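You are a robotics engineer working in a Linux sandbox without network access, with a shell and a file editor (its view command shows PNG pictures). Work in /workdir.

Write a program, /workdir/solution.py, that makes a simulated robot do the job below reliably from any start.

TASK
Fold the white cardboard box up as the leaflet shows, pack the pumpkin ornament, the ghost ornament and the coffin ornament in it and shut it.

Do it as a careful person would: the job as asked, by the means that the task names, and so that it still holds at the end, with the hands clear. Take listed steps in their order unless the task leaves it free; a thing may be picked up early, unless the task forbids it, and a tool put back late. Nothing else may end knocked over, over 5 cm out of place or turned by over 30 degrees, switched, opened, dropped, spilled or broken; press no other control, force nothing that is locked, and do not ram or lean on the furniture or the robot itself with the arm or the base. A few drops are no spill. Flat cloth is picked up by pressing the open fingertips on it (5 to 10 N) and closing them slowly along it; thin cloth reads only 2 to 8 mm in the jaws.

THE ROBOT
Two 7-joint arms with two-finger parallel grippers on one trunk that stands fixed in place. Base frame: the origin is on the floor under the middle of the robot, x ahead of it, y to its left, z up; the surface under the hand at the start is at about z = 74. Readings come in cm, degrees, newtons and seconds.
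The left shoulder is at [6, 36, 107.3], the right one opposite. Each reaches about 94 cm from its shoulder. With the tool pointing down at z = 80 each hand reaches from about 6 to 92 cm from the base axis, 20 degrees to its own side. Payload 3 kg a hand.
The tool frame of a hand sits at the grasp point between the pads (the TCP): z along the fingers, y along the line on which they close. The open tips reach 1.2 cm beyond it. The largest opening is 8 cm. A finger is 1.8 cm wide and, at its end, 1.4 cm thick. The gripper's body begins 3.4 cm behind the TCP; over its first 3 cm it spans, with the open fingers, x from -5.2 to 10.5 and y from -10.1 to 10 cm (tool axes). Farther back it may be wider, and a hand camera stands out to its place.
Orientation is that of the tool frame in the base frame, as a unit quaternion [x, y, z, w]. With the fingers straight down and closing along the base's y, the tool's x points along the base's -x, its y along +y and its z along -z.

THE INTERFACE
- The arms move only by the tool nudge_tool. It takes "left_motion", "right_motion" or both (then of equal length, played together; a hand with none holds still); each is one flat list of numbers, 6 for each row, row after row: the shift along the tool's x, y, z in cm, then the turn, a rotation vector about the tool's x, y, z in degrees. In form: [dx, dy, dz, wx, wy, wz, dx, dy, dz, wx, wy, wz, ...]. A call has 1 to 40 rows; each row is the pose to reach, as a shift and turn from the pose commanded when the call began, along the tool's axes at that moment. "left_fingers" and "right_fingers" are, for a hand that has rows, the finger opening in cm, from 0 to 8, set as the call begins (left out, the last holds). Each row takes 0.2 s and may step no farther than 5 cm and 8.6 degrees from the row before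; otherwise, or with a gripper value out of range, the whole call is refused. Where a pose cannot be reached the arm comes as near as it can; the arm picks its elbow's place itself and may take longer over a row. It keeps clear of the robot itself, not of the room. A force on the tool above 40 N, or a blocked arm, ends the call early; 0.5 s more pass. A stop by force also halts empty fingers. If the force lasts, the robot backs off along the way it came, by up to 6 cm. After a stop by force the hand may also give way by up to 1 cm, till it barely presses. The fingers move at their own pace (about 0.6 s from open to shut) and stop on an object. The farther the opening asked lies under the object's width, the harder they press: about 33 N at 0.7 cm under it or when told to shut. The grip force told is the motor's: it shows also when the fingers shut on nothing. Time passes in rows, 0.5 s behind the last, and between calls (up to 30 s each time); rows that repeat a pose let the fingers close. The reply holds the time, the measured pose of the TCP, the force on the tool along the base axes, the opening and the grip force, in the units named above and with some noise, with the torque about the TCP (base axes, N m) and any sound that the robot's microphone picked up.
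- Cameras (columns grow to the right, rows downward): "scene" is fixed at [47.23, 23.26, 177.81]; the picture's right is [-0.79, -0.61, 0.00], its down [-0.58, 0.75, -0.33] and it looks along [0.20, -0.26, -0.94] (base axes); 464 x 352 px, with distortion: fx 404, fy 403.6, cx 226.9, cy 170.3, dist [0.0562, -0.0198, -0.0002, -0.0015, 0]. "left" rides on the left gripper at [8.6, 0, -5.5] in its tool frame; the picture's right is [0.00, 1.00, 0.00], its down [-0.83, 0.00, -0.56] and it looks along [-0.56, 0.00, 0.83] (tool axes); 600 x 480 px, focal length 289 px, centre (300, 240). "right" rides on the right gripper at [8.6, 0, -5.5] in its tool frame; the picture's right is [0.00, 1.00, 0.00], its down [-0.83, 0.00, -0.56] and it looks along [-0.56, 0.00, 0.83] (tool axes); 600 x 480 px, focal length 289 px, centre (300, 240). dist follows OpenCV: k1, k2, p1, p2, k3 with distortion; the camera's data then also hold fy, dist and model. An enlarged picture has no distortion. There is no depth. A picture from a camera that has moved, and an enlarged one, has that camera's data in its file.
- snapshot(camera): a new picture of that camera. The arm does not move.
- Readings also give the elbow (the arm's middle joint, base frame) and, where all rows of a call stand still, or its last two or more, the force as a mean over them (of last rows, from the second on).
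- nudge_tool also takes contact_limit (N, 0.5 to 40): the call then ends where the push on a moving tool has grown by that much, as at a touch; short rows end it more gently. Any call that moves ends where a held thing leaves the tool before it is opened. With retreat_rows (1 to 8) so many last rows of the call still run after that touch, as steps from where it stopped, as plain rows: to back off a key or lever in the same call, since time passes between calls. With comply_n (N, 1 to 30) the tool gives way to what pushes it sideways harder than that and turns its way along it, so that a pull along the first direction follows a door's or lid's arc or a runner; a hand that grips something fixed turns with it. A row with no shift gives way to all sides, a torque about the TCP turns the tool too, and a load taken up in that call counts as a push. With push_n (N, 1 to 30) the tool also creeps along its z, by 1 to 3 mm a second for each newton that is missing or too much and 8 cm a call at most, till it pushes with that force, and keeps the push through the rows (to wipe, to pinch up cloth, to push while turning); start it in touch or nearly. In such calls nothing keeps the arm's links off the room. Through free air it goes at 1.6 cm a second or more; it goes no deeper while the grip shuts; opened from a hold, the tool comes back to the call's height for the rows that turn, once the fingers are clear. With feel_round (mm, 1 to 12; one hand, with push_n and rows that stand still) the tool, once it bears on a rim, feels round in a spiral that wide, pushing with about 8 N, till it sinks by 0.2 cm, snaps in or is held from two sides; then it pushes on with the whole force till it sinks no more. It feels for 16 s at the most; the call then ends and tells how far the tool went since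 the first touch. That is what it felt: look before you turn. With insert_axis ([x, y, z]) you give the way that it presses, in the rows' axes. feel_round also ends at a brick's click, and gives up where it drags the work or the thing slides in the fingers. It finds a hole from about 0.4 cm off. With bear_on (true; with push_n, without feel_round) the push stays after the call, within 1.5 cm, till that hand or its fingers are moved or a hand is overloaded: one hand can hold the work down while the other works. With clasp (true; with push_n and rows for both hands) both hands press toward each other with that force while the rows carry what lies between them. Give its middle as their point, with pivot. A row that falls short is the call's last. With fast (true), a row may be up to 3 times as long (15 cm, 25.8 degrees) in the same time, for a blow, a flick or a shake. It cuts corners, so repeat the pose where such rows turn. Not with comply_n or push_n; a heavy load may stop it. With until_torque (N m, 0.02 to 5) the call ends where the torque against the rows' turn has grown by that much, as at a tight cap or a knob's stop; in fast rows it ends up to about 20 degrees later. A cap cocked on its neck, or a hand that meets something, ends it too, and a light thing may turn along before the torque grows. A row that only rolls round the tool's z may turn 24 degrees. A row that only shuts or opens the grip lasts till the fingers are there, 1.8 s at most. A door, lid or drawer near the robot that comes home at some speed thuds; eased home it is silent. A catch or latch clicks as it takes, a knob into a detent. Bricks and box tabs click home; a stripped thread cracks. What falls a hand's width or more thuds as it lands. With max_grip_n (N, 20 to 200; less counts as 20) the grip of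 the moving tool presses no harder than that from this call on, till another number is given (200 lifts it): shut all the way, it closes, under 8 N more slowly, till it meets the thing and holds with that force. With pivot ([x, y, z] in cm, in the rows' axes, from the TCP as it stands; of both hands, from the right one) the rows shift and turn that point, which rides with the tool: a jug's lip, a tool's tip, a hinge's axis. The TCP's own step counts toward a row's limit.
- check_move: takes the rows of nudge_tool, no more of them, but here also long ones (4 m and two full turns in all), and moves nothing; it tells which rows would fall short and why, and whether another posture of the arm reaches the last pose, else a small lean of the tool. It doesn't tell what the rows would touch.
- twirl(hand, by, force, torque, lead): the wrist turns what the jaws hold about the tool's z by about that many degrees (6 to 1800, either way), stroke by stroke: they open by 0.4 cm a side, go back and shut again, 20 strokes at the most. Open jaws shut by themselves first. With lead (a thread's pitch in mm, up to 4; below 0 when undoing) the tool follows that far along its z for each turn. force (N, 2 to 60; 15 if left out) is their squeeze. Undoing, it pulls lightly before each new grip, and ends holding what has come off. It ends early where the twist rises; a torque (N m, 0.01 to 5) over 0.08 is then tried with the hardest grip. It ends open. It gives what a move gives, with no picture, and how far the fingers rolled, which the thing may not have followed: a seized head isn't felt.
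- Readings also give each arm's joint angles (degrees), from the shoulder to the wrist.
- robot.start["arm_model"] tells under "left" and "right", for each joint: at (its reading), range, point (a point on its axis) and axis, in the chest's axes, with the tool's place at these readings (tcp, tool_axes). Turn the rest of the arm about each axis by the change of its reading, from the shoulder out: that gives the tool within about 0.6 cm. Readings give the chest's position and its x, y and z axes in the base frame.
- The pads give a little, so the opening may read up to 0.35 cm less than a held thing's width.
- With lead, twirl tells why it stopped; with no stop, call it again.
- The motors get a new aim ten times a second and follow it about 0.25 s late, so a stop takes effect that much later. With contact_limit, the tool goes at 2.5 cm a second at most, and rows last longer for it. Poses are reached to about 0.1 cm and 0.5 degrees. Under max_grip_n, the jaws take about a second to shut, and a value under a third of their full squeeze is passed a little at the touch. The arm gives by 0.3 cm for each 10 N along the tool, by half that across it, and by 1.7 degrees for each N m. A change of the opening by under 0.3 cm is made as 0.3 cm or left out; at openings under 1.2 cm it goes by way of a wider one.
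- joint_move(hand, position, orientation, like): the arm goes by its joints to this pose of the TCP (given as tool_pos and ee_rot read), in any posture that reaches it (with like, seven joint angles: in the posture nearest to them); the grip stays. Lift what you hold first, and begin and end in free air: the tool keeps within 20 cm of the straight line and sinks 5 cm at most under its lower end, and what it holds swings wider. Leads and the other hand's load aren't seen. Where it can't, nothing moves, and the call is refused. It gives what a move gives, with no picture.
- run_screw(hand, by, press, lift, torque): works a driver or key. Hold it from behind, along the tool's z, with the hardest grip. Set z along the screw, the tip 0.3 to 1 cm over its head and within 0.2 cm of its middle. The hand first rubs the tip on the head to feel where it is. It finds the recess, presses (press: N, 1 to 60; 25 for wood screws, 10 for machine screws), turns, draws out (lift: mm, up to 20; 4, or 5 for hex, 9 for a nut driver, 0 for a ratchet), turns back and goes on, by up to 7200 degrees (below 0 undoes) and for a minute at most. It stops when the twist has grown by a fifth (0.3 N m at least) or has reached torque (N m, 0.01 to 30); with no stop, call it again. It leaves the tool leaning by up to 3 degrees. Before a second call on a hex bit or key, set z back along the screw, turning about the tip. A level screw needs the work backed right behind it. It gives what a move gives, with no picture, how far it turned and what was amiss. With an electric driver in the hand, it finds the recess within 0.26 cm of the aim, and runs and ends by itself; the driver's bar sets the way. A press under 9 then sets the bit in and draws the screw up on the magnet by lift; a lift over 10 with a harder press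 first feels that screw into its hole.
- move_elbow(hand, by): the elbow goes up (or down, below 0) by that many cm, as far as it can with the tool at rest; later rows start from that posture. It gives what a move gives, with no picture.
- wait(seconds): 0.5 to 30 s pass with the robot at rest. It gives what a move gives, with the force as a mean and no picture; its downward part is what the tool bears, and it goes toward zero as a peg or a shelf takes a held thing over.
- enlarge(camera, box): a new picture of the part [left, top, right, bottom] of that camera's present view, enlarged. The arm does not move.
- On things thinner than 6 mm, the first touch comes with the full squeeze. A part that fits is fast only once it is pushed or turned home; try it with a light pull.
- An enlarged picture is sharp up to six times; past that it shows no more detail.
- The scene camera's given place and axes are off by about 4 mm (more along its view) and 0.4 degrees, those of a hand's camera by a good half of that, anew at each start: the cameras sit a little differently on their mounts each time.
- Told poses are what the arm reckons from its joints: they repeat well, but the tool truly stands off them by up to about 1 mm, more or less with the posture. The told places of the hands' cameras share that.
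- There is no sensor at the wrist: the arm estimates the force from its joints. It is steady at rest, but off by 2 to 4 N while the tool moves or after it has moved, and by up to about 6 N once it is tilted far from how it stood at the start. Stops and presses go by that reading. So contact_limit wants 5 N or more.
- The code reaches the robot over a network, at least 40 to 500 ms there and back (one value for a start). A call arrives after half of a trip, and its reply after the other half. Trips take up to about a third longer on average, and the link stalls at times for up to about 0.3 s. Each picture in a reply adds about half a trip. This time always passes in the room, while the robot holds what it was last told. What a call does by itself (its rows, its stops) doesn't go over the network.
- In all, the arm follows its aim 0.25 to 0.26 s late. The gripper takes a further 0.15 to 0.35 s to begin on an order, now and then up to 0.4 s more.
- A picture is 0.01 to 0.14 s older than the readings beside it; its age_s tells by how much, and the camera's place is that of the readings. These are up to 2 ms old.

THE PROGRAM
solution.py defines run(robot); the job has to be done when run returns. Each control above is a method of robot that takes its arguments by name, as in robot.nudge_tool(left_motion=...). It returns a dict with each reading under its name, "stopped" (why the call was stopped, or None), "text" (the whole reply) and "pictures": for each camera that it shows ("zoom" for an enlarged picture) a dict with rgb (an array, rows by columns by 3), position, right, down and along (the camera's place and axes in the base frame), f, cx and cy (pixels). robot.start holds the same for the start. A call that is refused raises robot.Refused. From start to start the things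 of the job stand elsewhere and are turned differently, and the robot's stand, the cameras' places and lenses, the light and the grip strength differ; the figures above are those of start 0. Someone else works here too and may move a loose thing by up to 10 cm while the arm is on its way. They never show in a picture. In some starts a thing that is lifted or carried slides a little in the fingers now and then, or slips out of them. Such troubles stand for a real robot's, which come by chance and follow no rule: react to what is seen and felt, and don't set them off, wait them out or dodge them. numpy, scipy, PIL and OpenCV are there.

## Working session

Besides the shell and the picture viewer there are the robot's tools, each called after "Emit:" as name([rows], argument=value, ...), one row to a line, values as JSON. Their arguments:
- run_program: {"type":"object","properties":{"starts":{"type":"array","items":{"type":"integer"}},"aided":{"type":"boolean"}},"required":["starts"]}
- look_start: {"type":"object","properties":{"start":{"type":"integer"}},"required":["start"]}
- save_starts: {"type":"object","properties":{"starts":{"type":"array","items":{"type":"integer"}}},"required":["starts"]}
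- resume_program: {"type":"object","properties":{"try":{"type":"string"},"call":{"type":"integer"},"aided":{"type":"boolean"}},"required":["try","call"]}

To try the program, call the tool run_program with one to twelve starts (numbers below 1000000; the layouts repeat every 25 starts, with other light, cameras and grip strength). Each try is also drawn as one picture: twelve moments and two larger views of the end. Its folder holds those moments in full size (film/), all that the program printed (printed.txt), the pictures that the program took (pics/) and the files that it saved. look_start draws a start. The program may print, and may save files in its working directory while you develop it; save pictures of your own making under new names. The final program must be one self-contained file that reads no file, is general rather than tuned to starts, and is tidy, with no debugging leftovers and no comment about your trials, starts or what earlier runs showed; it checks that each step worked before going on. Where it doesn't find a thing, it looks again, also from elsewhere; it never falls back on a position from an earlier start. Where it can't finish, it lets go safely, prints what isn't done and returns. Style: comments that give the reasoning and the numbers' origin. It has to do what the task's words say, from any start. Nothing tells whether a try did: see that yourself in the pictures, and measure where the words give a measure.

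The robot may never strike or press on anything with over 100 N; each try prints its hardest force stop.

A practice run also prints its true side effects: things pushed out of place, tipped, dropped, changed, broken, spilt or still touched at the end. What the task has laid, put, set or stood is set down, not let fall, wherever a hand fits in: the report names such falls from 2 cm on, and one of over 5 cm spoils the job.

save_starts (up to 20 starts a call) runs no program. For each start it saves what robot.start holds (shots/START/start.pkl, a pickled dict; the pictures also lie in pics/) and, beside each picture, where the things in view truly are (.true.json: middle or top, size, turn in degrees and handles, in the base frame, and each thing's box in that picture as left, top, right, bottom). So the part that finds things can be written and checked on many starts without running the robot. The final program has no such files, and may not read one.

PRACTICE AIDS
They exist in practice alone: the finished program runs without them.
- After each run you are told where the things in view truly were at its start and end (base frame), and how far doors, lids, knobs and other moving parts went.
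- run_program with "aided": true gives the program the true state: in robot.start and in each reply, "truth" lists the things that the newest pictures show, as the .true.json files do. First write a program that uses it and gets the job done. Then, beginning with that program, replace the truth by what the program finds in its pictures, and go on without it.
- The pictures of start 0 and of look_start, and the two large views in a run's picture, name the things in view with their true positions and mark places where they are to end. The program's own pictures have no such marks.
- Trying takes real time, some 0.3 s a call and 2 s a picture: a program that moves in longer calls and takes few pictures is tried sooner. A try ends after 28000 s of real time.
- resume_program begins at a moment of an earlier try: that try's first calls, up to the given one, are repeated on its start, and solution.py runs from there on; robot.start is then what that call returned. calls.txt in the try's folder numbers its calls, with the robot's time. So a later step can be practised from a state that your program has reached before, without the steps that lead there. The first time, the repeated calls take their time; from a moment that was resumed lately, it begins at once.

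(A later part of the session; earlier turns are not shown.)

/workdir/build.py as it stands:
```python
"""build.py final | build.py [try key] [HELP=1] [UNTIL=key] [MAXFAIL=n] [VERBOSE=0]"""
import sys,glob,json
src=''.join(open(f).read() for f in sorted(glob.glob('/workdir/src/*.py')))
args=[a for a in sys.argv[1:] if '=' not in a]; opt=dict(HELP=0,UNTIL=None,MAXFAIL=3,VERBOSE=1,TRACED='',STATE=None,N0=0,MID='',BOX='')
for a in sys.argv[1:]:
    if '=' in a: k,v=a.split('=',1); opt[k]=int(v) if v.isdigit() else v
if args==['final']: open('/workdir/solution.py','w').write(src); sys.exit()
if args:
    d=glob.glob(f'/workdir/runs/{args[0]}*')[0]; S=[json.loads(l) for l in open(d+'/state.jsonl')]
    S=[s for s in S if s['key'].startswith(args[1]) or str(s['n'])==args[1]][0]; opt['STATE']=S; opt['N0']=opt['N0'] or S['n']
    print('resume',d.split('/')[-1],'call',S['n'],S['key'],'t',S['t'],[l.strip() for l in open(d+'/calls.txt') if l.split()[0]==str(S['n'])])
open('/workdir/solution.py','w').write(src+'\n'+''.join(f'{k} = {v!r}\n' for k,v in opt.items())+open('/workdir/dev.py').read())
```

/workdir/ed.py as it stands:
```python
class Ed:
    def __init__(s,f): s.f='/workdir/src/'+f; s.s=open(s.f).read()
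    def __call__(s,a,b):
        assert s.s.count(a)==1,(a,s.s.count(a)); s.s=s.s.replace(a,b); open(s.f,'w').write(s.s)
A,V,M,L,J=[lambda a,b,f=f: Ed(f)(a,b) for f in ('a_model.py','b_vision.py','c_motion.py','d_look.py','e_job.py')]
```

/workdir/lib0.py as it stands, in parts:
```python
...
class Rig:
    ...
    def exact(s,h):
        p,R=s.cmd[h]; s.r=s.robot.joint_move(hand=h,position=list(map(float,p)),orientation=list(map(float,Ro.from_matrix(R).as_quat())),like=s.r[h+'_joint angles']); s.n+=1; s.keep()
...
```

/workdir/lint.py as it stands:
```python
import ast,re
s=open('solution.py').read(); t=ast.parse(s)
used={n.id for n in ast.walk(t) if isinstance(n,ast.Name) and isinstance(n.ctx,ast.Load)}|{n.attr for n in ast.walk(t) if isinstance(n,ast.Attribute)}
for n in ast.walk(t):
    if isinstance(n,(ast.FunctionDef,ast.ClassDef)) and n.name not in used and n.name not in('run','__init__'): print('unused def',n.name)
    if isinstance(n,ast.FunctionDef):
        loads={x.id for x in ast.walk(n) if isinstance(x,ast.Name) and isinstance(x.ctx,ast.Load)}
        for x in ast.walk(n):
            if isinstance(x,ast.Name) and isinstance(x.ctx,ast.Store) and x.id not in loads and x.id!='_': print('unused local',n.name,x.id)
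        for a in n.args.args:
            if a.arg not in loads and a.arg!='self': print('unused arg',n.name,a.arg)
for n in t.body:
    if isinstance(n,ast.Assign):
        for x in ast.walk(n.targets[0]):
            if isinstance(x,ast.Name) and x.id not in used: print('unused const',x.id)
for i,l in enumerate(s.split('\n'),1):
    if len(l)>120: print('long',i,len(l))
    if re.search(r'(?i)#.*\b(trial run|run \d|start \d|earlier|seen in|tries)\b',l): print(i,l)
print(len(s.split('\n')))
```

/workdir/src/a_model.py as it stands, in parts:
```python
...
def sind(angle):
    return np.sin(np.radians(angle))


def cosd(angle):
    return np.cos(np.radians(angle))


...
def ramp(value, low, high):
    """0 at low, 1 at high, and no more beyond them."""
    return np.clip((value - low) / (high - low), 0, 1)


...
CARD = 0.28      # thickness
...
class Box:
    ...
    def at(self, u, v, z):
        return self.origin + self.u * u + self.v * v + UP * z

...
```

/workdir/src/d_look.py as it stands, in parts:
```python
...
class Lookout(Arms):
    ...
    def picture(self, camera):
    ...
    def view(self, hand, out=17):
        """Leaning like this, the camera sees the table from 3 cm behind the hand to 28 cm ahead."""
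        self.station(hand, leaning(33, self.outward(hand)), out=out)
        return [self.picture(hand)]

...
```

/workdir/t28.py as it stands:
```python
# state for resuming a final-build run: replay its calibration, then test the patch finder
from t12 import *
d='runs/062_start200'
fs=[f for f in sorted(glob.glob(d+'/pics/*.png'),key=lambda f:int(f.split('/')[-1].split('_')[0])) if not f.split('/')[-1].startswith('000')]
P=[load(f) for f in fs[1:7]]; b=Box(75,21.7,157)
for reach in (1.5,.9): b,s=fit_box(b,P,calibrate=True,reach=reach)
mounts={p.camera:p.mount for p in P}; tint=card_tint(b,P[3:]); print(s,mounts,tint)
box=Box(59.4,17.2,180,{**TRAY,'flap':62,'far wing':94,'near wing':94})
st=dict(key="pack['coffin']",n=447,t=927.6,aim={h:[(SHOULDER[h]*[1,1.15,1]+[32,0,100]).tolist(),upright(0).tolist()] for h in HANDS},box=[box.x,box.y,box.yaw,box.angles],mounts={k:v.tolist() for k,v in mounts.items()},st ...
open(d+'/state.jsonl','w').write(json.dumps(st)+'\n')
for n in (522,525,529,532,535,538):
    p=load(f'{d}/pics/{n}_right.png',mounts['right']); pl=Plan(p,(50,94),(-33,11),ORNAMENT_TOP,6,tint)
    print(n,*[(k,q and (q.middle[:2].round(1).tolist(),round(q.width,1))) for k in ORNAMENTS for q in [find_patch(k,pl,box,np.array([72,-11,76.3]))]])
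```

```bash
cd /workdir && grep -l '"dist"' runs/*/pics/*left.json runs/*/pics/*right.json shots/*/pics/*left.json 2>/dev/null | wc -l; ls shots/3/pics | head; python3 - <<'EOF'
from ed import *
V('''    else:  # blue/red is over 0.85, and under 0.7 on wood; green/red is over 1.4 on the mat
        like, light = ramp(blue / red, 0.7, 0.82) * ramp(green / red, 1.3, 1.18), blue
''','''    else:  # both ratios are about 1; blue/red is under 0.7 on wood, green/red 1.4 on the mat and 0.6 on the coffin
        like = ramp(blue / red, 0.7, 0.82) * ramp(green / red, 1.3, 1.18) * ramp(green / red, 0.72, 0.82)
        light = blue
''')
M('''Beside the table, out of the scene camera's way. A joint move also makes the aim exact.''','''Beside the table, out of the other hand's way and view. A joint move also makes the aim exact.''')
J('''            return at(radius * cosd(angle) + CARD / 2 * sind(angle), radius * sind(angle) + CARD / 2 * (1 - cosd(angle)))
''','''            return at(radius * cosd(angle) + CARD / 2 * sind(angle),
                      radius * sind(angle) + CARD / 2 * (1 - cosd(angle)))
''')
EOF
python3 build.py final; python3 lint.py; python3 t28.py; grep -n scene src/*.py
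```

```text
0
000_left.json
000_left.png
000_left.true.json
000_right.json
000_right.png
000_right.true.json
000_scene.json
000_scene.png
000_scene.true.json
1660
0.9804347826086957 {'left': array([ 0.04, -0.09,  0.08,  0.15,  0.42, -0.02]), 'right': array([ 0.11, -0.18, -0.03,  0.21, -0.  ,  0.13])} [1.14 0.99 0.87]
522 ('ghost', None) ('coffin', ([81.2, -11.5], 2.0)) ('pumpkin', ([60.7, -20.3], 4.7))
525 ('ghost', None) ('coffin', ([81.6, -11.4], 2.3)) ('pumpkin', ([60.9, -20.3], 4.5))
529 ('ghost', None) ('coffin', None) ('pumpkin', None)
532 ('ghost', None) ('coffin', ([81.2, -11.3], 2.8)) ('pumpkin', ([60.6, -20.6], 4.6))
535 ('ghost', None) ('coffin', ([81.4, -11.7], 3.1)) ('pumpkin', ([60.7, -20.2], 4.6))
538 ('ghost', None) ('coffin', None) ('pumpkin', ([60.7, -20.4], 4.6))
src/d_look.py:58:        """Each hand's half of the mat from high up; the scene camera may stand behind an arm."""
```

```bash
cd /workdir && python3 - <<'EOF'
from ed import *
V('''        depth = np.maximum(local[..., 2], 0.1)
        x, y = local[..., 0] / depth, local[..., 1] / depth
        if self.data.get("dist") is not None:
            k1, k2, p1, p2, k3 = self.data["dist"]
            r2 = np.minimum(x * x + y * y, 1.0)
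            gain = 1 + k1 * r2 + k2 * r2 ** 2 + k3 * r2 ** 3
            x, y = (x * gain + 2 * p1 * x * y + p2 * (r2 + 2 * x * x),
                    y * gain + p1 * (r2 + 2 * y * y) + 2 * p2 * x * y)
        f = self.data["f"]
        # Pixel centres lie at half-integers in the camera's data and at integers in the array.
        return np.stack([self.data["cx"] + f * x, self.data["cy"] + self.data.get("fy", f) * y], -1) - 0.5
''','''        slopes = local[..., :2] / np.maximum(local[..., 2:], 0.1)
        # Pixel centres lie at half-integers in the camera's data and at integers in the array.
        return slopes * self.data["f"] + [self.data["cx"] - 0.5, self.data["cy"] - 0.5]
''')
V('''"""A picture with its camera. blockers''','''"""A hand camera's picture. blockers''')
EOF
grep -l '"fy"' runs/*/pics/*left.json runs/*/pics/*right.json | wc -l; python3 t28.py | head -3; python3 build.py 062_start200 pack VERBOSE=0 UNTIL=shut
```

```text
0
0.9804347826086957 {'left': array([ 0.04, -0.09,  0.08,  0.15,  0.42, -0.02]), 'right': array([ 0.11, -0.18, -0.03,  0.21, -0.  ,  0.13])} [1.14 0.99 0.87]
522 ('ghost', None) ('coffin', ([81.2, -11.5], 2.0)) ('pumpkin', ([60.7, -20.3], 4.7))
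525 ('ghost', None) ('coffin', ([81.6, -11.4], 2.3)) ('pumpkin', ([60.9, -20.3], 4.5))
resume 062_start200 call 447 pack['coffin'] t 927.6 ['447 927.6 s joint_move']
```

Emit:
resume_program(try="062_start200", call=447, aided=true)

```text
start 200: the program ran to its end; ended at 1097 s after 113 calls; force stops 0; side effects: none; picture: runs/063_start200/film.png
truly, at the start (base frame, cm): white cardboard box middle [75.0, 21.7, 74.1], turned 157.0 degrees; pumpkin ornament middle [61.0, -20.5, 75.8], turned -94.0 degrees; white cardboard box inside top [74.9, 21.6, 74.3], turned 157.0 degrees; ghost ornament middle [69.5, -21.1, 75.8], turned -94.0 degrees; coffin ornament middle [78.3, -21.7, 75.8], turned -94.0 degrees; white cardboard box right side middle [65.7, 25.7, 74.1], turned to -0.0 degrees (shut 90.0, open 0.0); white cardboard box right back ear middle [61.5, 16.0, 74.1], turned to 0.0 degrees (shut 90.0, open 0.0); white cardboard box right front ear middle [70.0, 35.6, 74.1], turned to -0.0 degrees (shut 90.0, open 0.0); white cardboard box back wall middle [70.8, 12.0, 74.1], turned to -0.0 degrees (shut 90.0, open 0.0); ornament board middle [69.5, -21.1, 74.4], turned -94.0 degrees; white cardboard box front wall middle [79.2, 31.5, 74.1], turned to -0.0 degrees (shut 90.0, open 0.0); white cardboard box lid flap middle [63.0, -6.2, 74.1], turned to 0.0 degrees (shut 90.0, open 0.0); white cardboard box wall top middle [80.3, 34.0, 74.1], turned to -0.0 degrees (shut 90.0, open 0.0); white cardboard box right lid wing middle [58.3, 6.0, 74.1], turned to 0.0 degrees (shut 90.0, open 0.0); white cardboard box left side middle [84.3, 17.7, 74.1], turned to -0.0 degrees (shut 90.0, open 0.0); white cardboard box inner wall middle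 [81.4, 36.6, 74.1], turned to 0.0 degrees (shut 90.0, open 0.0)
truly, at the end (base frame, cm): white cardboard box middle [59.4, 17.2, 74.1], turned -180.0 degrees; pumpkin ornament middle [58.4, 19.9, 75.2], turned 4.0 degrees; white cardboard box inside top [59.4, 17.1, 74.3], turned -180.0 degrees; ghost ornament middle [62.5, 14.6, 75.2], turned -89.0 degrees; coffin ornament middle [56.7, 14.8, 75.2], turned -91.0 degrees; white cardboard box wall top middle [59.4, 25.1, 79.1], turned to 88.3 degrees (shut 90.0, open 0.0); white cardboard box inner wall middle [59.4, 24.7, 76.6], turned to 90.8 degrees (shut 90.0, open 0.0); white cardboard box front wall middle [59.4, 25.4, 76.6], turned to 89.4 degrees (shut 90.0, open 0.0); white cardboard box right front ear middle [54.6, 25.0, 76.6], turned to 89.6 degrees (shut 90.0, open 0.0); white cardboard box right side middle [51.8, 17.2, 76.6], turned to 89.2 degrees (shut 90.0, open 0.0); white cardboard box left side middle [67.1, 17.3, 76.6], turned to 89.2 degrees (shut 90.0, open 0.0); white cardboard box right back ear middle [54.5, 9.4, 76.6], turned to 89.5 degrees (shut 90.0, open 0.0); white cardboard box left back ear middle [64.4, 9.4, 76.6], turned to 90.2 degrees (shut 90.0, open 0.0); folded orange t-shirt middle [70.6, 54.6, 77.1], turned -89.0 degrees; white cardboard box back wall middle [59.5, 6.6, 74.2], turned to 0.0 degrees (shut 90.0, open 0.0); folded orange t-shirt middle [71.6, 55.0, 75.0], turned -91.0 degrees
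truly, parts that move: white cardboard box right side turns from 90 (shut) to 0 (open) degrees: -0 at the start, -0 to 142.7 on the way, 89.2 at the end; white cardboard box right back ear turns from 90 (shut) to 0 (open) degrees: 0 at the start, -13.8 to 157.1 on the way, 89.5 at the end; white cardboard box right front ear turns from 90 (shut) to 0 (open) degrees: -0 at the start, -13.6 to 160.6 on the way, 89.6 at the end; white cardboard box back wall turns from 90 (shut) to 0 (open) degrees: -0 at the start, -0.5 to -0 on the way, 0 at the end; white cardboard box front wall turns from 90 (shut) to 0 (open) degrees: -0 at the start, -0 to 90.7 on the way, 89.4 at the end; white cardboard box lid flap turns from 90 (shut) to 0 (open) degrees: 0 at the start, 0 to 110.1 on the way, 61.9 at the end; white cardboard box wall top turns from 90 (shut) to 0 (open) degrees: -0 at the start, -0 to 97.3 on the way, 88.3 at the end; white cardboard box right lid wing turns from 90 (shut) to 0 (open) degrees: 0 at the start, 0 to 161.9 on the way, 95.3 at the end
```

```bash
cd /workdir && cat runs/063_start200/log.txt; ls runs | tail -3
```

```text
== [447] pack['coffin'] t928
  [452] coffin s0.32 [ 80.17 -12.97] -194 [82.0, -11.3, 75.6] -165.0 90
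  [455] coffin s0.35 [ 82.67 -10.13] -10 [82.0, -11.3, 75.6] -165.0 90
  [458] coffin s0.00 [37.4 -4.8] -90 [82.0, -11.3, 75.6] -165.0 90
  [461] coffin s0.36 [ 78.57 -12.3 ] -250 [82.0, -11.3, 75.6] -165.0 90
  [464] coffin s0.36 [ 76.17 -47.63] -262 [82.0, -11.3, 75.6] -165.0 90
  [467] coffin s0.00 [ 34.  -44.8] -90 [82.0, -11.3, 75.6] -165.0 90
  [470] patch [ 81.48 -11.34] [-0.24  0.97] w1.9 [82.0, -11.3, 75.6] -165.0 90
  [474] patch [ 81.74 -11.24] [-0.24  0.97] w1.9 [82.0, -11.3, 75.6] -165.0 90
  [482] patch [80.5  -9.67] [0. 1.] w3.3 [81.5, -9.5, 74.9] -83.0 180
  [486] patch [80.95 -9.47] [0. 1.] w3.4 [81.5, -9.5, 74.9] -83.0 180
  [486] coffin s0.93 [81.   -9.37] -262 [81.5, -9.5, 74.9] -83.0 180
  [494] feel z75.15 flap=62 FBE=90 fw=94
  [500] look l s0.87 (59.3,17.1,-180) e[-0.1  -0.06  0.25]
  [514] feel z76.17 FW=89 WT=88 IW=91 FS=89 FFE=90 NS=89 NFE=90 NBE=90 nw=95
== [517] pack['pumpkin'] t1035
  [523] pumpkin s0.79 [ 61.  -20.3] -94 [61.0, -20.5, 75.8] -94.0 0
  [527] pumpkin s0.79 [ 61.1 -20.4] -98 [61.0, -20.5, 75.8] -94.0 0
  [538] look l s0.88 (59.3,17.1,-180) e[-0.1  -0.06  0.23]
  [560] pumpkin s0.81 [58.29 20.03] 2 [58.4, 19.9, 75.2] 4.0 0
dev stop
end [560] t1097 box(59,17,-180) FW=89 BW=0 lid=-0 flap=62 fw=94 nw=95
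062_start210
062_start213
063_start200
```

View /workdir/runs/063_start200/film.png

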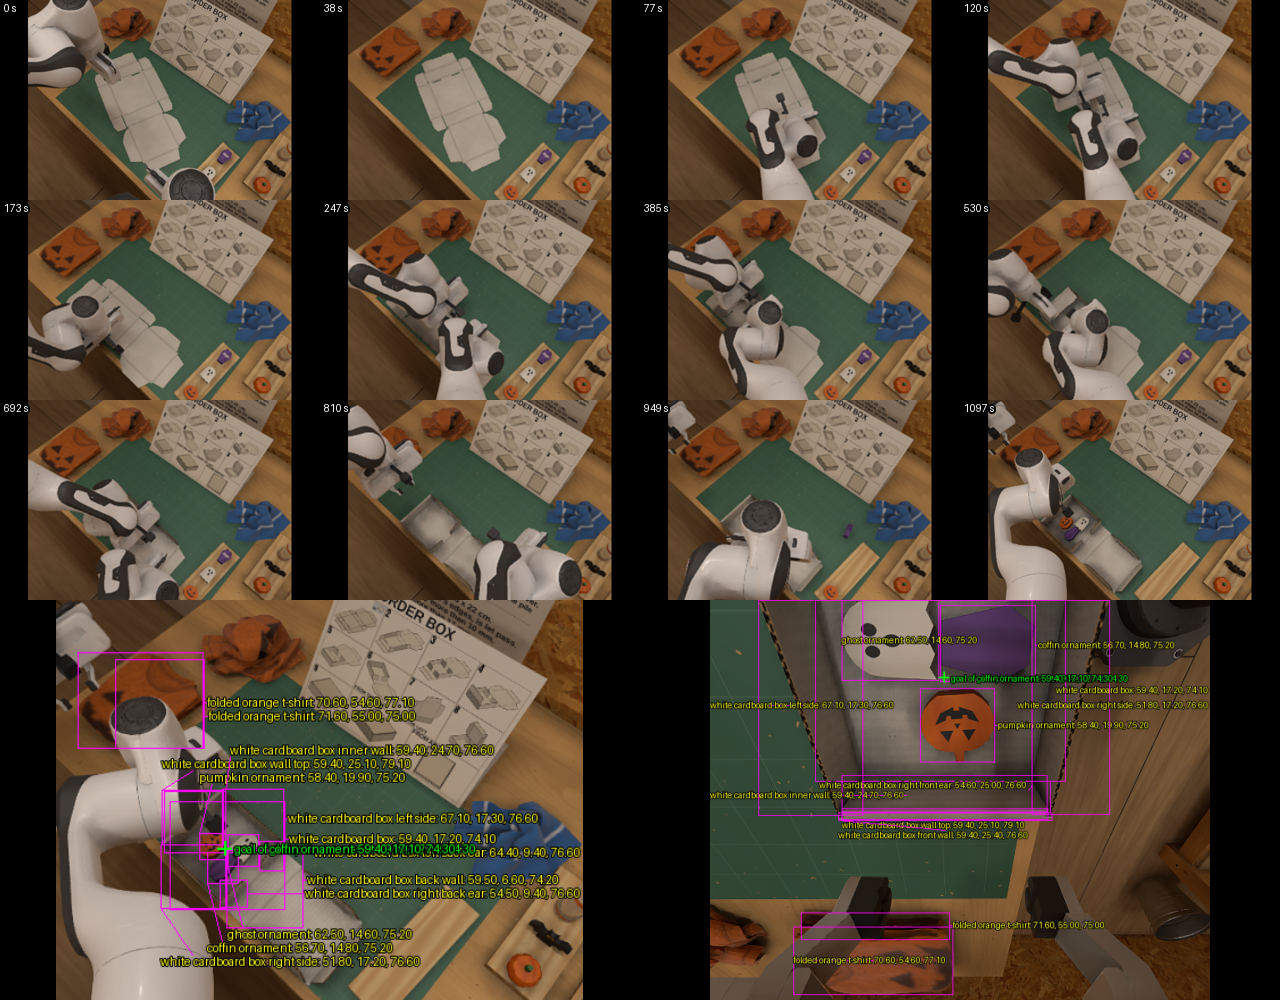

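```bash
cd /workdir && python3 - <<'EOF'
from ed import *
J('patch.width > 3.1 or','patch.width > 2.8 or')
EOF
cp -r src src_064 && python3 build.py final && python3 lint.py
```

```text
1652
```

Emit:
run_program(starts=[204,211,212,214,215,216,217,218,219,220,221,222], aided=false)

```text
start 204: the program ran to its end; ended at 1083 s after 568 calls; force stops 0; side effects: none; picture: runs/064_start204/film.png
truly, at the start (base frame, cm): white cardboard box middle [71.7, 18.3, 74.1], turned 173.0 degrees; pumpkin ornament middle [60.1, -21.8, 75.8], turned -80.0 degrees; white cardboard box inside top [71.6, 18.1, 74.3], turned 173.0 degrees; ghost ornament middle [68.6, -20.4, 75.8], turned -80.0 degrees; coffin ornament middle [77.2, -19.0, 75.8], turned -80.0 degrees; white cardboard box right side middle [61.6, 19.5, 74.1], turned to -0.0 degrees (shut 90.0, open 0.0); white cardboard box right front ear middle [62.9, 30.2, 74.1], turned to -0.0 degrees (shut 90.0, open 0.0); white cardboard box right back ear middle [60.4, 9.0, 74.1], turned to 0.0 degrees (shut 90.0, open 0.0); white cardboard box front wall middle [72.9, 28.8, 74.1], turned to -0.0 degrees (shut 90.0, open 0.0); white cardboard box wall top middle [73.3, 31.6, 74.1], turned to -0.0 degrees (shut 90.0, open 0.0); ornament board middle [68.6, -20.4, 74.4], turned -80.0 degrees; white cardboard box inner wall middle [73.6, 34.3, 74.1], turned to 0.0 degrees (shut 90.0, open 0.0); pumpkin lid middle [78.6, -36.5, 77.7], turned -90.0 degrees; white cardboard box back wall middle [70.4, 7.7, 74.1], turned to -0.0 degrees (shut 90.0, open 0.0); white cardboard box lid flap middle [68.0, -11.9, 74.1], turned to 0.0 degrees (shut 90.0, open 0.0); white cardboard box left side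 middle [81.7, 17.1, 74.1], turned to -0.0 degrees (shut 90.0, open 0.0)
truly, at the end (base frame, cm): white cardboard box middle [59.0, 17.8, 74.1], turned -180.0 degrees; white cardboard box inside top [59.0, 17.6, 74.3], turned -180.0 degrees; ghost ornament middle [61.9, 15.4, 75.2], turned -88.0 degrees; coffin ornament middle [55.6, 15.4, 75.2], turned -88.0 degrees; white cardboard box wall top middle [58.9, 25.6, 79.1], turned to 86.4 degrees (shut 90.0, open 0.0); white cardboard box front wall middle [58.9, 25.9, 76.6], turned to 89.4 degrees (shut 90.0, open 0.0); white cardboard box inner wall middle [58.9, 25.2, 76.7], turned to 92.8 degrees (shut 90.0, open 0.0); white cardboard box right side middle [51.3, 17.7, 76.6], turned to 89.6 degrees (shut 90.0, open 0.0); white cardboard box right lid wing middle [51.8, 17.2, 76.9], turned to 89.9 degrees (shut 90.0, open 0.0); white cardboard box lid middle [59.0, 17.0, 78.8], turned to 94.6 degrees (shut 90.0, open 0.0); folded orange t-shirt middle [70.6, 54.6, 77.1], turned -89.0 degrees; white cardboard box right back ear middle [54.1, 9.9, 76.6], turned to 89.5 degrees (shut 90.0, open 0.0); folded orange t-shirt middle [71.6, 55.0, 75.0], turned -91.0 degrees; white cardboard box left side middle [66.7, 17.8, 76.6], turned to 89.6 degrees (shut 90.0, open 0.0); white cardboard box back wall middle [59.1, 9.5, 76.6], turned to 87.6 degrees (shut 90.0, open 0.0); ornament board middle [68.6, -20.4, 74.4], turned -80.0 degrees
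truly, parts that move: white cardboard box right side turns from 90 (shut) to 0 (open) degrees: -0 at the start, -0 to 142.5 on the way, 89.6 at the end; white cardboard box right front ear turns from 90 (shut) to 0 (open) degrees: -0 at the start, -13.1 to 159.9 on the way, 89.6 at the end; white cardboard box right back ear turns from 90 (shut) to 0 (open) degrees: 0 at the start, -13.4 to 157.7 on the way, 89.5 at the end; white cardboard box front wall turns from 90 (shut) to 0 (open) degrees: -0 at the start, -0 to 90.6 on the way, 89.4 at the end; white cardboard box wall top turns from 90 (shut) to 0 (open) degrees: -0 at the start, -0 to 89 on the way, 86.4 at the end; white cardboard box inner wall turns from 90 (shut) to 0 (open) degrees: 0 at the start, 0 to 110.8 on the way, 92.8 at the end; white cardboard box back wall turns from 90 (shut) to 0 (open) degrees: -0 at the start, -0.4 to 90.5 on the way, 87.6 at the end; white cardboard box lid flap turns from 90 (shut) to 0 (open) degrees: 0 at the start, 0 to 110 on the way, 85.2 at the end
The box is folded, packed and shut.

start 211: the program ran to its end; ended at 1042 s after 562 calls; force stops 0; side effects: none; picture: runs/064_start211/film.png
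truly, at the start (base frame, cm): white cardboard box middle [67.1, 22.7, 74.1], turned 174.0 degrees; pumpkin ornament middle [58.1, -20.2, 75.8], turned -88.0 degrees; white cardboard box inside top [67.1, 22.5, 74.3], turned 174.0 degrees; ghost ornament middle [66.7, -19.9, 75.8], turned -88.0 degrees; coffin ornament middle [75.5, -19.6, 75.8], turned -88.0 degrees; ornament board middle [66.7, -19.9, 74.4], turned -88.0 degrees; pumpkin lid middle [78.6, -36.5, 77.7], turned -90.0 degrees; white cardboard box right side middle [57.0, 23.7, 74.1], turned to -0.0 degrees (shut 90.0, open 0.0); plywood bat middle [85.8, -36.5, 77.6], turned -90.0 degrees; white cardboard box right back ear middle [55.9, 13.2, 74.1], turned to 0.0 degrees (shut 90.0, open 0.0); white cardboard box right front ear middle [58.1, 34.4, 74.1], turned to -0.0 degrees (shut 90.0, open 0.0); white cardboard box lid flap middle [63.9, -7.5, 74.1], turned to 0.0 degrees (shut 90.0, open 0.0); hopper tube middle [92.8, -36.5, 81.0], turned -90.0 degrees; hopper parts board middle [87.6, -36.5, 75.0], turned -90.0 degrees; white cardboard box front wall middle [68.2, 33.3, 74.1], turned to -0.0 degrees (shut 90.0, open 0.0); white cardboard box back wall middle [66.0, 12.1, 74.1], turned to -0.0 degrees (shut 90.0, open 0.0)
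truly, at the end (base frame, cm): white cardboard box middle [59.1, 17.6, 74.1], turned 180.0 degrees; white cardboard box inside top [59.1, 17.4, 74.3], turned 180.0 degrees; ghost ornament middle [62.3, 15.0, 75.2], turned -92.0 degrees; coffin ornament middle [56.0, 15.2, 75.2], turned -92.0 degrees; white cardboard box wall top middle [59.1, 25.5, 79.1], turned to 86.5 degrees (shut 90.0, open 0.0); white cardboard box front wall middle [59.2, 25.8, 76.6], turned to 89.4 degrees (shut 90.0, open 0.0); white cardboard box inner wall middle [59.1, 25.1, 76.7], turned to 92.7 degrees (shut 90.0, open 0.0); white cardboard box right side middle [51.4, 17.7, 76.6], turned to 89.4 degrees (shut 90.0, open 0.0); white cardboard box lid middle [59.1, 17.0, 78.8], turned to 93.4 degrees (shut 90.0, open 0.0); folded orange t-shirt middle [70.6, 54.5, 77.1], turned -89.0 degrees; white cardboard box right back ear middle [54.1, 9.8, 76.6], turned to 89.5 degrees (shut 90.0, open 0.0); folded orange t-shirt middle [71.6, 54.9, 75.0], turned -91.0 degrees; ornament board middle [66.7, -19.9, 74.4], turned -88.0 degrees; white cardboard box left side middle [66.8, 17.6, 76.6], turned to 89.4 degrees (shut 90.0, open 0.0); white cardboard box back wall middle [59.0, 9.4, 76.6], turned to 88.2 degrees (shut 90.0, open 0.0)
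truly, parts that move: white cardboard box right side turns from 90 (shut) to 0 (open) degrees: -0 at the start, -0 to 143.1 on the way, 89.4 at the end; white cardboard box right back ear turns from 90 (shut) to 0 (open) degrees: 0 at the start, -14.7 to 158.9 on the way, 89.5 at the end; white cardboard box right front ear turns from 90 (shut) to 0 (open) degrees: -0 at the start, -14.4 to 158.5 on the way, 89.6 at the end; white cardboard box lid flap turns from 90 (shut) to 0 (open) degrees: 0 at the start, 0 to 108.7 on the way, 86.5 at the end; white cardboard box front wall turns from 90 (shut) to 0 (open) degrees: -0 at the start, -0 to 90.6 on the way, 89.4 at the end; white cardboard box back wall turns from 90 (shut) to 0 (open) degrees: -0 at the start, -0.2 to 90.5 on the way, 88.2 at the end; white cardboard box inner wall turns from 90 (shut) to 0 (open) degrees: 0 at the start, 0 to 106.2 on the way, 92.7 at the end; white cardboard box wall top turns from 90 (shut) to 0 (open) degrees: -0 at the start, -0 to 89 on the way, 86.5 at the end
The box is folded, packed and shut.

start 212: the program ran to its end; ended at 1099 s after 560 calls; force stops 0; side effects: none; picture: runs/064_start212/film.png
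truly, at the start (base frame, cm): white cardboard box middle [73.1, 16.3, 74.1], turned 151.0 degrees; pumpkin ornament middle [62.3, -21.7, 75.8], turned -99.0 degrees; white cardboard box inside top [73.0, 16.2, 74.3], turned 151.0 degrees; ghost ornament middle [70.8, -23.0, 75.8], turned -99.0 degrees; coffin ornament middle [79.4, -24.4, 75.8], turned -99.0 degrees; white cardboard box right back ear middle [59.2, 11.9, 74.1], turned to 0.0 degrees (shut 90.0, open 0.0); white cardboard box right side middle [64.2, 21.2, 74.1], turned to -0.0 degrees (shut 90.0, open 0.0); white cardboard box back wall middle [68.0, 7.0, 74.1], turned to -0.0 degrees (shut 90.0, open 0.0); white cardboard box right lid wing middle [55.0, 2.3, 74.1], turned to 0.0 degrees (shut 90.0, open 0.0); ornament board middle [70.8, -23.0, 74.4], turned -99.0 degrees; white cardboard box lid middle [63.1, -1.8, 74.1], turned to 0.0 degrees (shut 90.0, open 0.0); white cardboard box lid flap middle [58.5, -10.3, 74.1], turned to 0.0 degrees (shut 90.0, open 0.0); white cardboard box right front ear middle [69.4, 30.6, 74.1], turned to -0.0 degrees (shut 90.0, open 0.0); white cardboard box left back ear middle [76.9, 2.2, 74.1], turned to 0.0 degrees (shut 90.0, open 0.0); white cardboard box front wall middle [78.2, 25.7, 74.1], turned to -0.0 degrees (shut 90.0, open 0.0); white cardboard box left side middle [82.0, 11.5, 74.1], turned to -0.0 degrees (shut 90.0, open 0.0)
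truly, at the end (base frame, cm): white cardboard box middle [60.6, 15.9, 74.1], turned 180.0 degrees; white cardboard box inside top [60.6, 15.7, 74.3], turned 180.0 degrees; ghost ornament middle [63.3, 13.5, 75.2], turned -90.0 degrees; coffin ornament middle [57.4, 13.4, 75.2], turned -89.0 degrees; white cardboard box wall top middle [60.6, 23.7, 79.1], turned to 85.7 degrees (shut 90.0, open 0.0); white cardboard box front wall middle [60.6, 24.1, 76.6], turned to 89.4 degrees (shut 90.0, open 0.0); white cardboard box inner wall middle [60.6, 23.3, 76.7], turned to 93.4 degrees (shut 90.0, open 0.0); white cardboard box right side middle [52.9, 15.9, 76.6], turned to 89.6 degrees (shut 90.0, open 0.0); white cardboard box right lid wing middle [53.4, 15.4, 76.9], turned to 89.8 degrees (shut 90.0, open 0.0); white cardboard box lid middle [60.6, 15.2, 78.8], turned to 94.4 degrees (shut 90.0, open 0.0); folded orange t-shirt middle [70.6, 54.6, 77.1], turned -89.0 degrees; folded orange t-shirt middle [71.6, 55.0, 75.0], turned -91.0 degrees; white cardboard box right back ear middle [55.7, 8.0, 76.6], turned to 89.6 degrees (shut 90.0, open 0.0)
truly, parts that move: white cardboard box right back ear turns from 90 (shut) to 0 (open) degrees: 0 at the start, -16.6 to 158.9 on the way, 89.6 at the end; white cardboard box right side turns from 90 (shut) to 0 (open) degrees: -0 at the start, -0 to 143.7 on the way, 89.6 at the end; white cardboard box back wall turns from 90 (shut) to 0 (open) degrees: -0 at the start, -0.4 to 90.5 on the way, 87.6 at the end; white cardboard box right lid wing turns from 90 (shut) to 0 (open) degrees: 0 at the start, 0 to 161.7 on the way, 89.8 at the end; white cardboard box lid turns from 90 (shut) to 0 (open) degrees: 0 at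 the start, -0.7 to 94.4 on the way, 94.4 at the end; white cardboard box lid flap turns from 90 (shut) to 0 (open) degrees: 0 at the start, 0 to 110.3 on the way, 85.3 at the end; white cardboard box right front ear turns from 90 (shut) to 0 (open) degrees: -0 at the start, -16.3 to 160 on the way, 89.9 at the end; white cardboard box left back ear turns from 90 (shut) to 0 (open) degrees: 0 at the start, -12.7 to 158.5 on the way, 89.5 at the end
The box is folded, packed and shut.

start 214: the program ran to its end; ended at 1225 s after 651 calls; force stops 0; side effects: none; picture: runs/064_start214/film.png
truly, at the start (base frame, cm): white cardboard box middle [65.5, 20.1, 74.1], turned 170.0 degrees; pumpkin ornament middle [63.8, -20.9, 75.8], turned -84.0 degrees; white cardboard box inside top [65.5, 19.9, 74.3], turned 170.0 degrees; ghost ornament middle [72.4, -20.0, 75.8], turned -84.0 degrees; coffin ornament middle [81.1, -19.1, 75.8], turned -84.0 degrees; ornament board middle [72.4, -20.0, 74.4], turned -84.0 degrees; white cardboard box front wall middle [67.5, 30.6, 74.1], turned to -0.0 degrees (shut 90.0, open 0.0); white cardboard box right side middle [55.6, 21.9, 74.1], turned to -0.0 degrees (shut 90.0, open 0.0); white cardboard box left side middle [75.5, 18.3, 74.1], turned to -0.0 degrees (shut 90.0, open 0.0); white cardboard box wall top middle [68.0, 33.3, 74.1], turned to -0.0 degrees (shut 90.0, open 0.0); white cardboard box back wall middle [63.6, 9.7, 74.1], turned to -0.0 degrees (shut 90.0, open 0.0); white cardboard box right front ear middle [57.5, 32.5, 74.1], turned to -0.0 degrees (shut 90.0, open 0.0); white cardboard box lid flap middle [60.0, -9.8, 74.1], turned to 0.0 degrees (shut 90.0, open 0.0);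 white cardboard box inner wall middle [68.5, 36.0, 74.1], turned to 0.0 degrees (shut 90.0, open 0.0); white cardboard box left front ear middle [77.4, 28.8, 74.1], turned to -0.0 degrees (shut 90.0, open 0.0); pumpkin lid middle [78.6, -36.5, 77.7], turned -90.0 degrees
truly, at the end (base frame, cm): white cardboard box middle [59.3, 17.4, 74.1], turned -180.0 degrees; white cardboard box inside top [59.3, 17.2, 74.3], turned -180.0 degrees; ghost ornament middle [62.5, 15.0, 75.2], turned -92.0 degrees; coffin ornament middle [56.1, 14.9, 75.2], turned -89.0 degrees; white cardboard box wall top middle [59.3, 25.2, 79.1], turned to 85.2 degrees (shut 90.0, open 0.0); white cardboard box front wall middle [59.3, 25.6, 76.6], turned to 89.4 degrees (shut 90.0, open 0.0); white cardboard box inner wall middle [59.3, 24.8, 76.7], turned to 94.0 degrees (shut 90.0, open 0.0); white cardboard box right side middle [51.6, 17.3, 76.6], turned to 89.5 degrees (shut 90.0, open 0.0); white cardboard box right lid wing middle [52.1, 16.9, 76.9], turned to 89.6 degrees (shut 90.0, open 0.0); white cardboard box lid middle [59.3, 16.7, 78.8], turned to 94.2 degrees (shut 90.0, open 0.0); folded orange t-shirt middle [70.6, 54.6, 77.1], turned -89.0 degrees; white cardboard box right back ear middle [54.4, 9.5, 76.6], turned to 89.5 degrees (shut 90.0, open 0.0); folded orange t-shirt middle [71.6, 55.0, 75.0], turned -91.0 degrees; white cardboard box left side middle [67.0, 17.4, 76.6], turned to 89.5 degrees (shut 90.0, open 0.0)
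truly, parts that move: white cardboard box front wall turns from 90 (shut) to 0 (open) degrees: -0 at the start, -0 to 90.7 on the way, 89.4 at the end; white cardboard box right side turns from 90 (shut) to 0 (open) degrees: -0 at the start, -0 to 143.5 on the way, 89.5 at the end; white cardboard box left side turns from 90 (shut) to 0 (open) degrees: -0 at the start, -0 to 141.7 on the way, 89.5 at the end; white cardboard box wall top turns from 90 (shut) to 0 (open) degrees: -0 at the start, -0 to 88.1 on the way, 85.2 at the end; white cardboard box back wall turns from 90 (shut) to 0 (open) degrees: -0 at the start, -0.4 to 90.5 on the way, 87.6 at the end; white cardboard box right front ear turns from 90 (shut) to 0 (open) degrees: -0 at the start, -15.9 to 159 on the way, 89.6 at the end; white cardboard box lid flap turns from 90 (shut) to 0 (open) degrees: 0 at the start, 0 to 111 on the way, 85.5 at the end; white cardboard box inner wall turns from 90 (shut) to 0 (open) degrees: 0 at the start, 0 to 112.5 on the way, 94 at the end
Trying to lock the front wall: the front wall sprang open
The box is folded, packed and shut.

start 215: the program ran to its end; ended at 1204 s after 635 calls; force stops 1, the hardest at 45 N; side effects: none; picture: runs/064_start215/film.png
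truly, at the start (base frame, cm): white cardboard box middle [65.0, 12.5, 74.1], turned 157.0 degrees; pumpkin ornament middle [60.4, -24.2, 75.8], turned -86.0 degrees; white cardboard box inside top [64.9, 12.4, 74.3], turned 157.0 degrees; ghost ornament middle [69.0, -23.6, 75.8], turned -86.0 degrees; coffin ornament middle [77.8, -23.0, 75.8], turned -86.0 degrees; white cardboard box right back ear middle [51.5, 6.9, 74.1], turned to 0.0 degrees (shut 90.0, open 0.0); ornament board middle [69.0, -23.6, 74.4], turned -86.0 degrees; white cardboard box right side middle [55.7, 16.6, 74.1], turned to -0.0 degrees (shut 90.0, open 0.0); white cardboard box lid flap middle [52.9, -15.3, 74.1], turned to 0.0 degrees (shut 90.0, open 0.0); white cardboard box back wall middle [60.7, 2.8, 74.1], turned to -0.0 degrees (shut 90.0, open 0.0); white cardboard box right lid wing middle [48.2, -3.2, 74.1], turned to 0.0 degrees (shut 90.0, open 0.0); white cardboard box left lid wing middle [64.9, -10.4, 74.1], turned to 0.0 degrees (shut 90.0, open 0.0); white cardboard box right front ear middle [60.0, 26.4, 74.1], turned to -0.0 degrees (shut 90.0, open 0.0); pumpkin lid middle [78.6, -36.5, 77.7], turned -90.0 degrees; white cardboard box lid middle [56.7, -6.5, 74.1], turned to -0.0 degrees (shut 90.0, open 0.0); white cardboard box front wall middle [69.2, 22.3, 74.1], turned to -0.0 degrees (shut 90.0, open 0.0)
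truly, at the end (base frame, cm): white cardboard box middle [62.8, 13.6, 74.1], turned -180.0 degrees; white cardboard box inside top [62.8, 13.4, 74.3], turned -180.0 degrees; ghost ornament middle [65.9, 11.0, 75.2], turned -90.0 degrees; coffin ornament middle [59.6, 11.1, 75.2], turned -92.0 degrees; white cardboard box wall top middle [62.8, 21.5, 79.1], turned to 85.4 degrees (shut 90.0, open 0.0); white cardboard box front wall middle [62.8, 21.8, 76.6], turned to 89.4 degrees (shut 90.0, open 0.0); white cardboard box inner wall middle [62.8, 21.1, 76.7], turned to 93.8 degrees (shut 90.0, open 0.0); white cardboard box right side middle [55.1, 13.6, 76.6], turned to 89.4 degrees (shut 90.0, open 0.0); folded orange t-shirt middle [70.6, 54.6, 77.1], turned -89.0 degrees; white cardboard box lid middle [62.8, 13.0, 78.9], turned to 93.0 degrees (shut 90.0, open 0.0); folded orange t-shirt middle [71.6, 55.0, 75.0], turned -91.0 degrees; ornament board middle [69.0, -23.6, 74.4], turned -86.0 degrees
truly, parts that move: white cardboard box right back ear turns from 90 (shut) to 0 (open) degrees: 0 at the start, -16.3 to 157.6 on the way, 89.5 at the end; white cardboard box right side turns from 90 (shut) to 0 (open) degrees: -0 at the start, -0 to 143.5 on the way, 89.4 at the end; white cardboard box lid flap turns from 90 (shut) to 0 (open) degrees: 0 at the start, 0 to 110.8 on the way, 86.9 at the end; white cardboard box back wall turns from 90 (shut) to 0 (open) degrees: -0 at the start, -0.2 to 90.5 on the way, 88.4 at the end; white cardboard box right lid wing turns from 90 (shut) to 0 (open) degrees: 0 at the start, 0 to 161.9 on the way, 89.9 at the end; white cardboard box left lid wing turns from 90 (shut) to 0 (open) degrees: 0 at the start,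 0 to 162.8 on the way, 95.2 at the end; white cardboard box right front ear turns from 90 (shut) to 0 (open) degrees: -0 at the start, -16 to 157.2 on the way, 89.6 at the end; white cardboard box lid turns from 90 (shut) to 0 (open) degrees: -0 at the start, -0.7 to 93 on the way, 93 at the end
Trying to raise the sides: stopped in row 7 (left hand): the force on the tool passed its limit at 45 N (the readings are from after the stop); the commanded pose is now the measured one
The box is folded, packed and shut.

start 216: the program ran to its end; ended at 1292 s after 559 calls; force stops 0; side effects: none; picture: runs/064_start216/film.png
truly, at the start (base frame, cm): white cardboard box middle [68.6, 11.3, 74.1], turned 147.0 degrees; pumpkin ornament middle [81.3, -22.3, 75.8], turned 97.0 degrees; white cardboard box inside top [68.5, 11.2, 74.3], turned 147.0 degrees; ghost ornament middle [72.8, -23.3, 75.8], turned 97.0 degrees; coffin ornament middle [64.0, -24.3, 75.8], turned 97.0 degrees; white cardboard box right side middle [60.2, 16.8, 74.1], turned to -0.0 degrees (shut 90.0, open 0.0); white cardboard box right back ear middle [54.4, 8.0, 74.1], turned to 0.0 degrees (shut 90.0, open 0.0); white cardboard box right front ear middle [66.0, 25.8, 74.1], turned to -0.0 degrees (shut 90.0, open 0.0); white cardboard box back wall middle [62.8, 2.4, 74.1], turned to -0.0 degrees (shut 90.0, open 0.0); white cardboard box front wall middle [74.4, 20.2, 74.1], turned to -0.0 degrees (shut 90.0, open 0.0); white cardboard box right lid wing middle [49.5, -1.4, 74.1], turned to 0.0 degrees (shut 90.0, open 0.0); white cardboard box wall top middle [76.0, 22.5, 74.1], turned to -0.0 degrees (shut 90.0, open 0.0); white cardboard box lid middle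 [57.3, -6.1, 74.1], turned to -0.0 degrees (shut 90.0, open 0.0); white cardboard box inner wall middle [77.5, 24.9, 74.1], turned to 0.0 degrees (shut 90.0, open 0.0); white cardboard box left side middle [77.1, 5.8, 74.1], turned to -0.0 degrees (shut 90.0, open 0.0); white cardboard box left back ear middle [71.3, -3.1, 74.1], turned to 0.0 degrees (shut 90.0, open 0.0)
truly, at the end (base frame, cm): white cardboard box middle [62.2, 14.4, 74.1], turned 180.0 degrees; white cardboard box inside top [62.2, 14.2, 74.3], turned 180.0 degrees; ghost ornament middle [65.2, 12.1, 75.2], turned 89.0 degrees; coffin ornament middle [59.0, 12.1, 75.2], turned 91.0 degrees; white cardboard box wall top middle [62.2, 22.2, 79.1], turned to 88.7 degrees (shut 90.0, open 0.0); white cardboard box front wall middle [62.2, 22.6, 76.6], turned to 89.4 degrees (shut 90.0, open 0.0); white cardboard box inner wall middle [62.2, 21.9, 76.6], turned to 90.4 degrees (shut 90.0, open 0.0); white cardboard box right side middle [54.5, 14.4, 76.6], turned to 89.5 degrees (shut 90.0, open 0.0); white cardboard box right lid wing middle [55.0, 14.0, 76.9], turned to 89.3 degrees (shut 90.0, open 0.0); folded orange t-shirt middle [70.6, 54.6, 77.1], turned -89.0 degrees; white cardboard box lid middle [62.2, 13.7, 78.8], turned to 94.3 degrees (shut 90.0, open 0.0); folded orange t-shirt middle [71.6, 55.0, 75.0], turned -91.0 degrees
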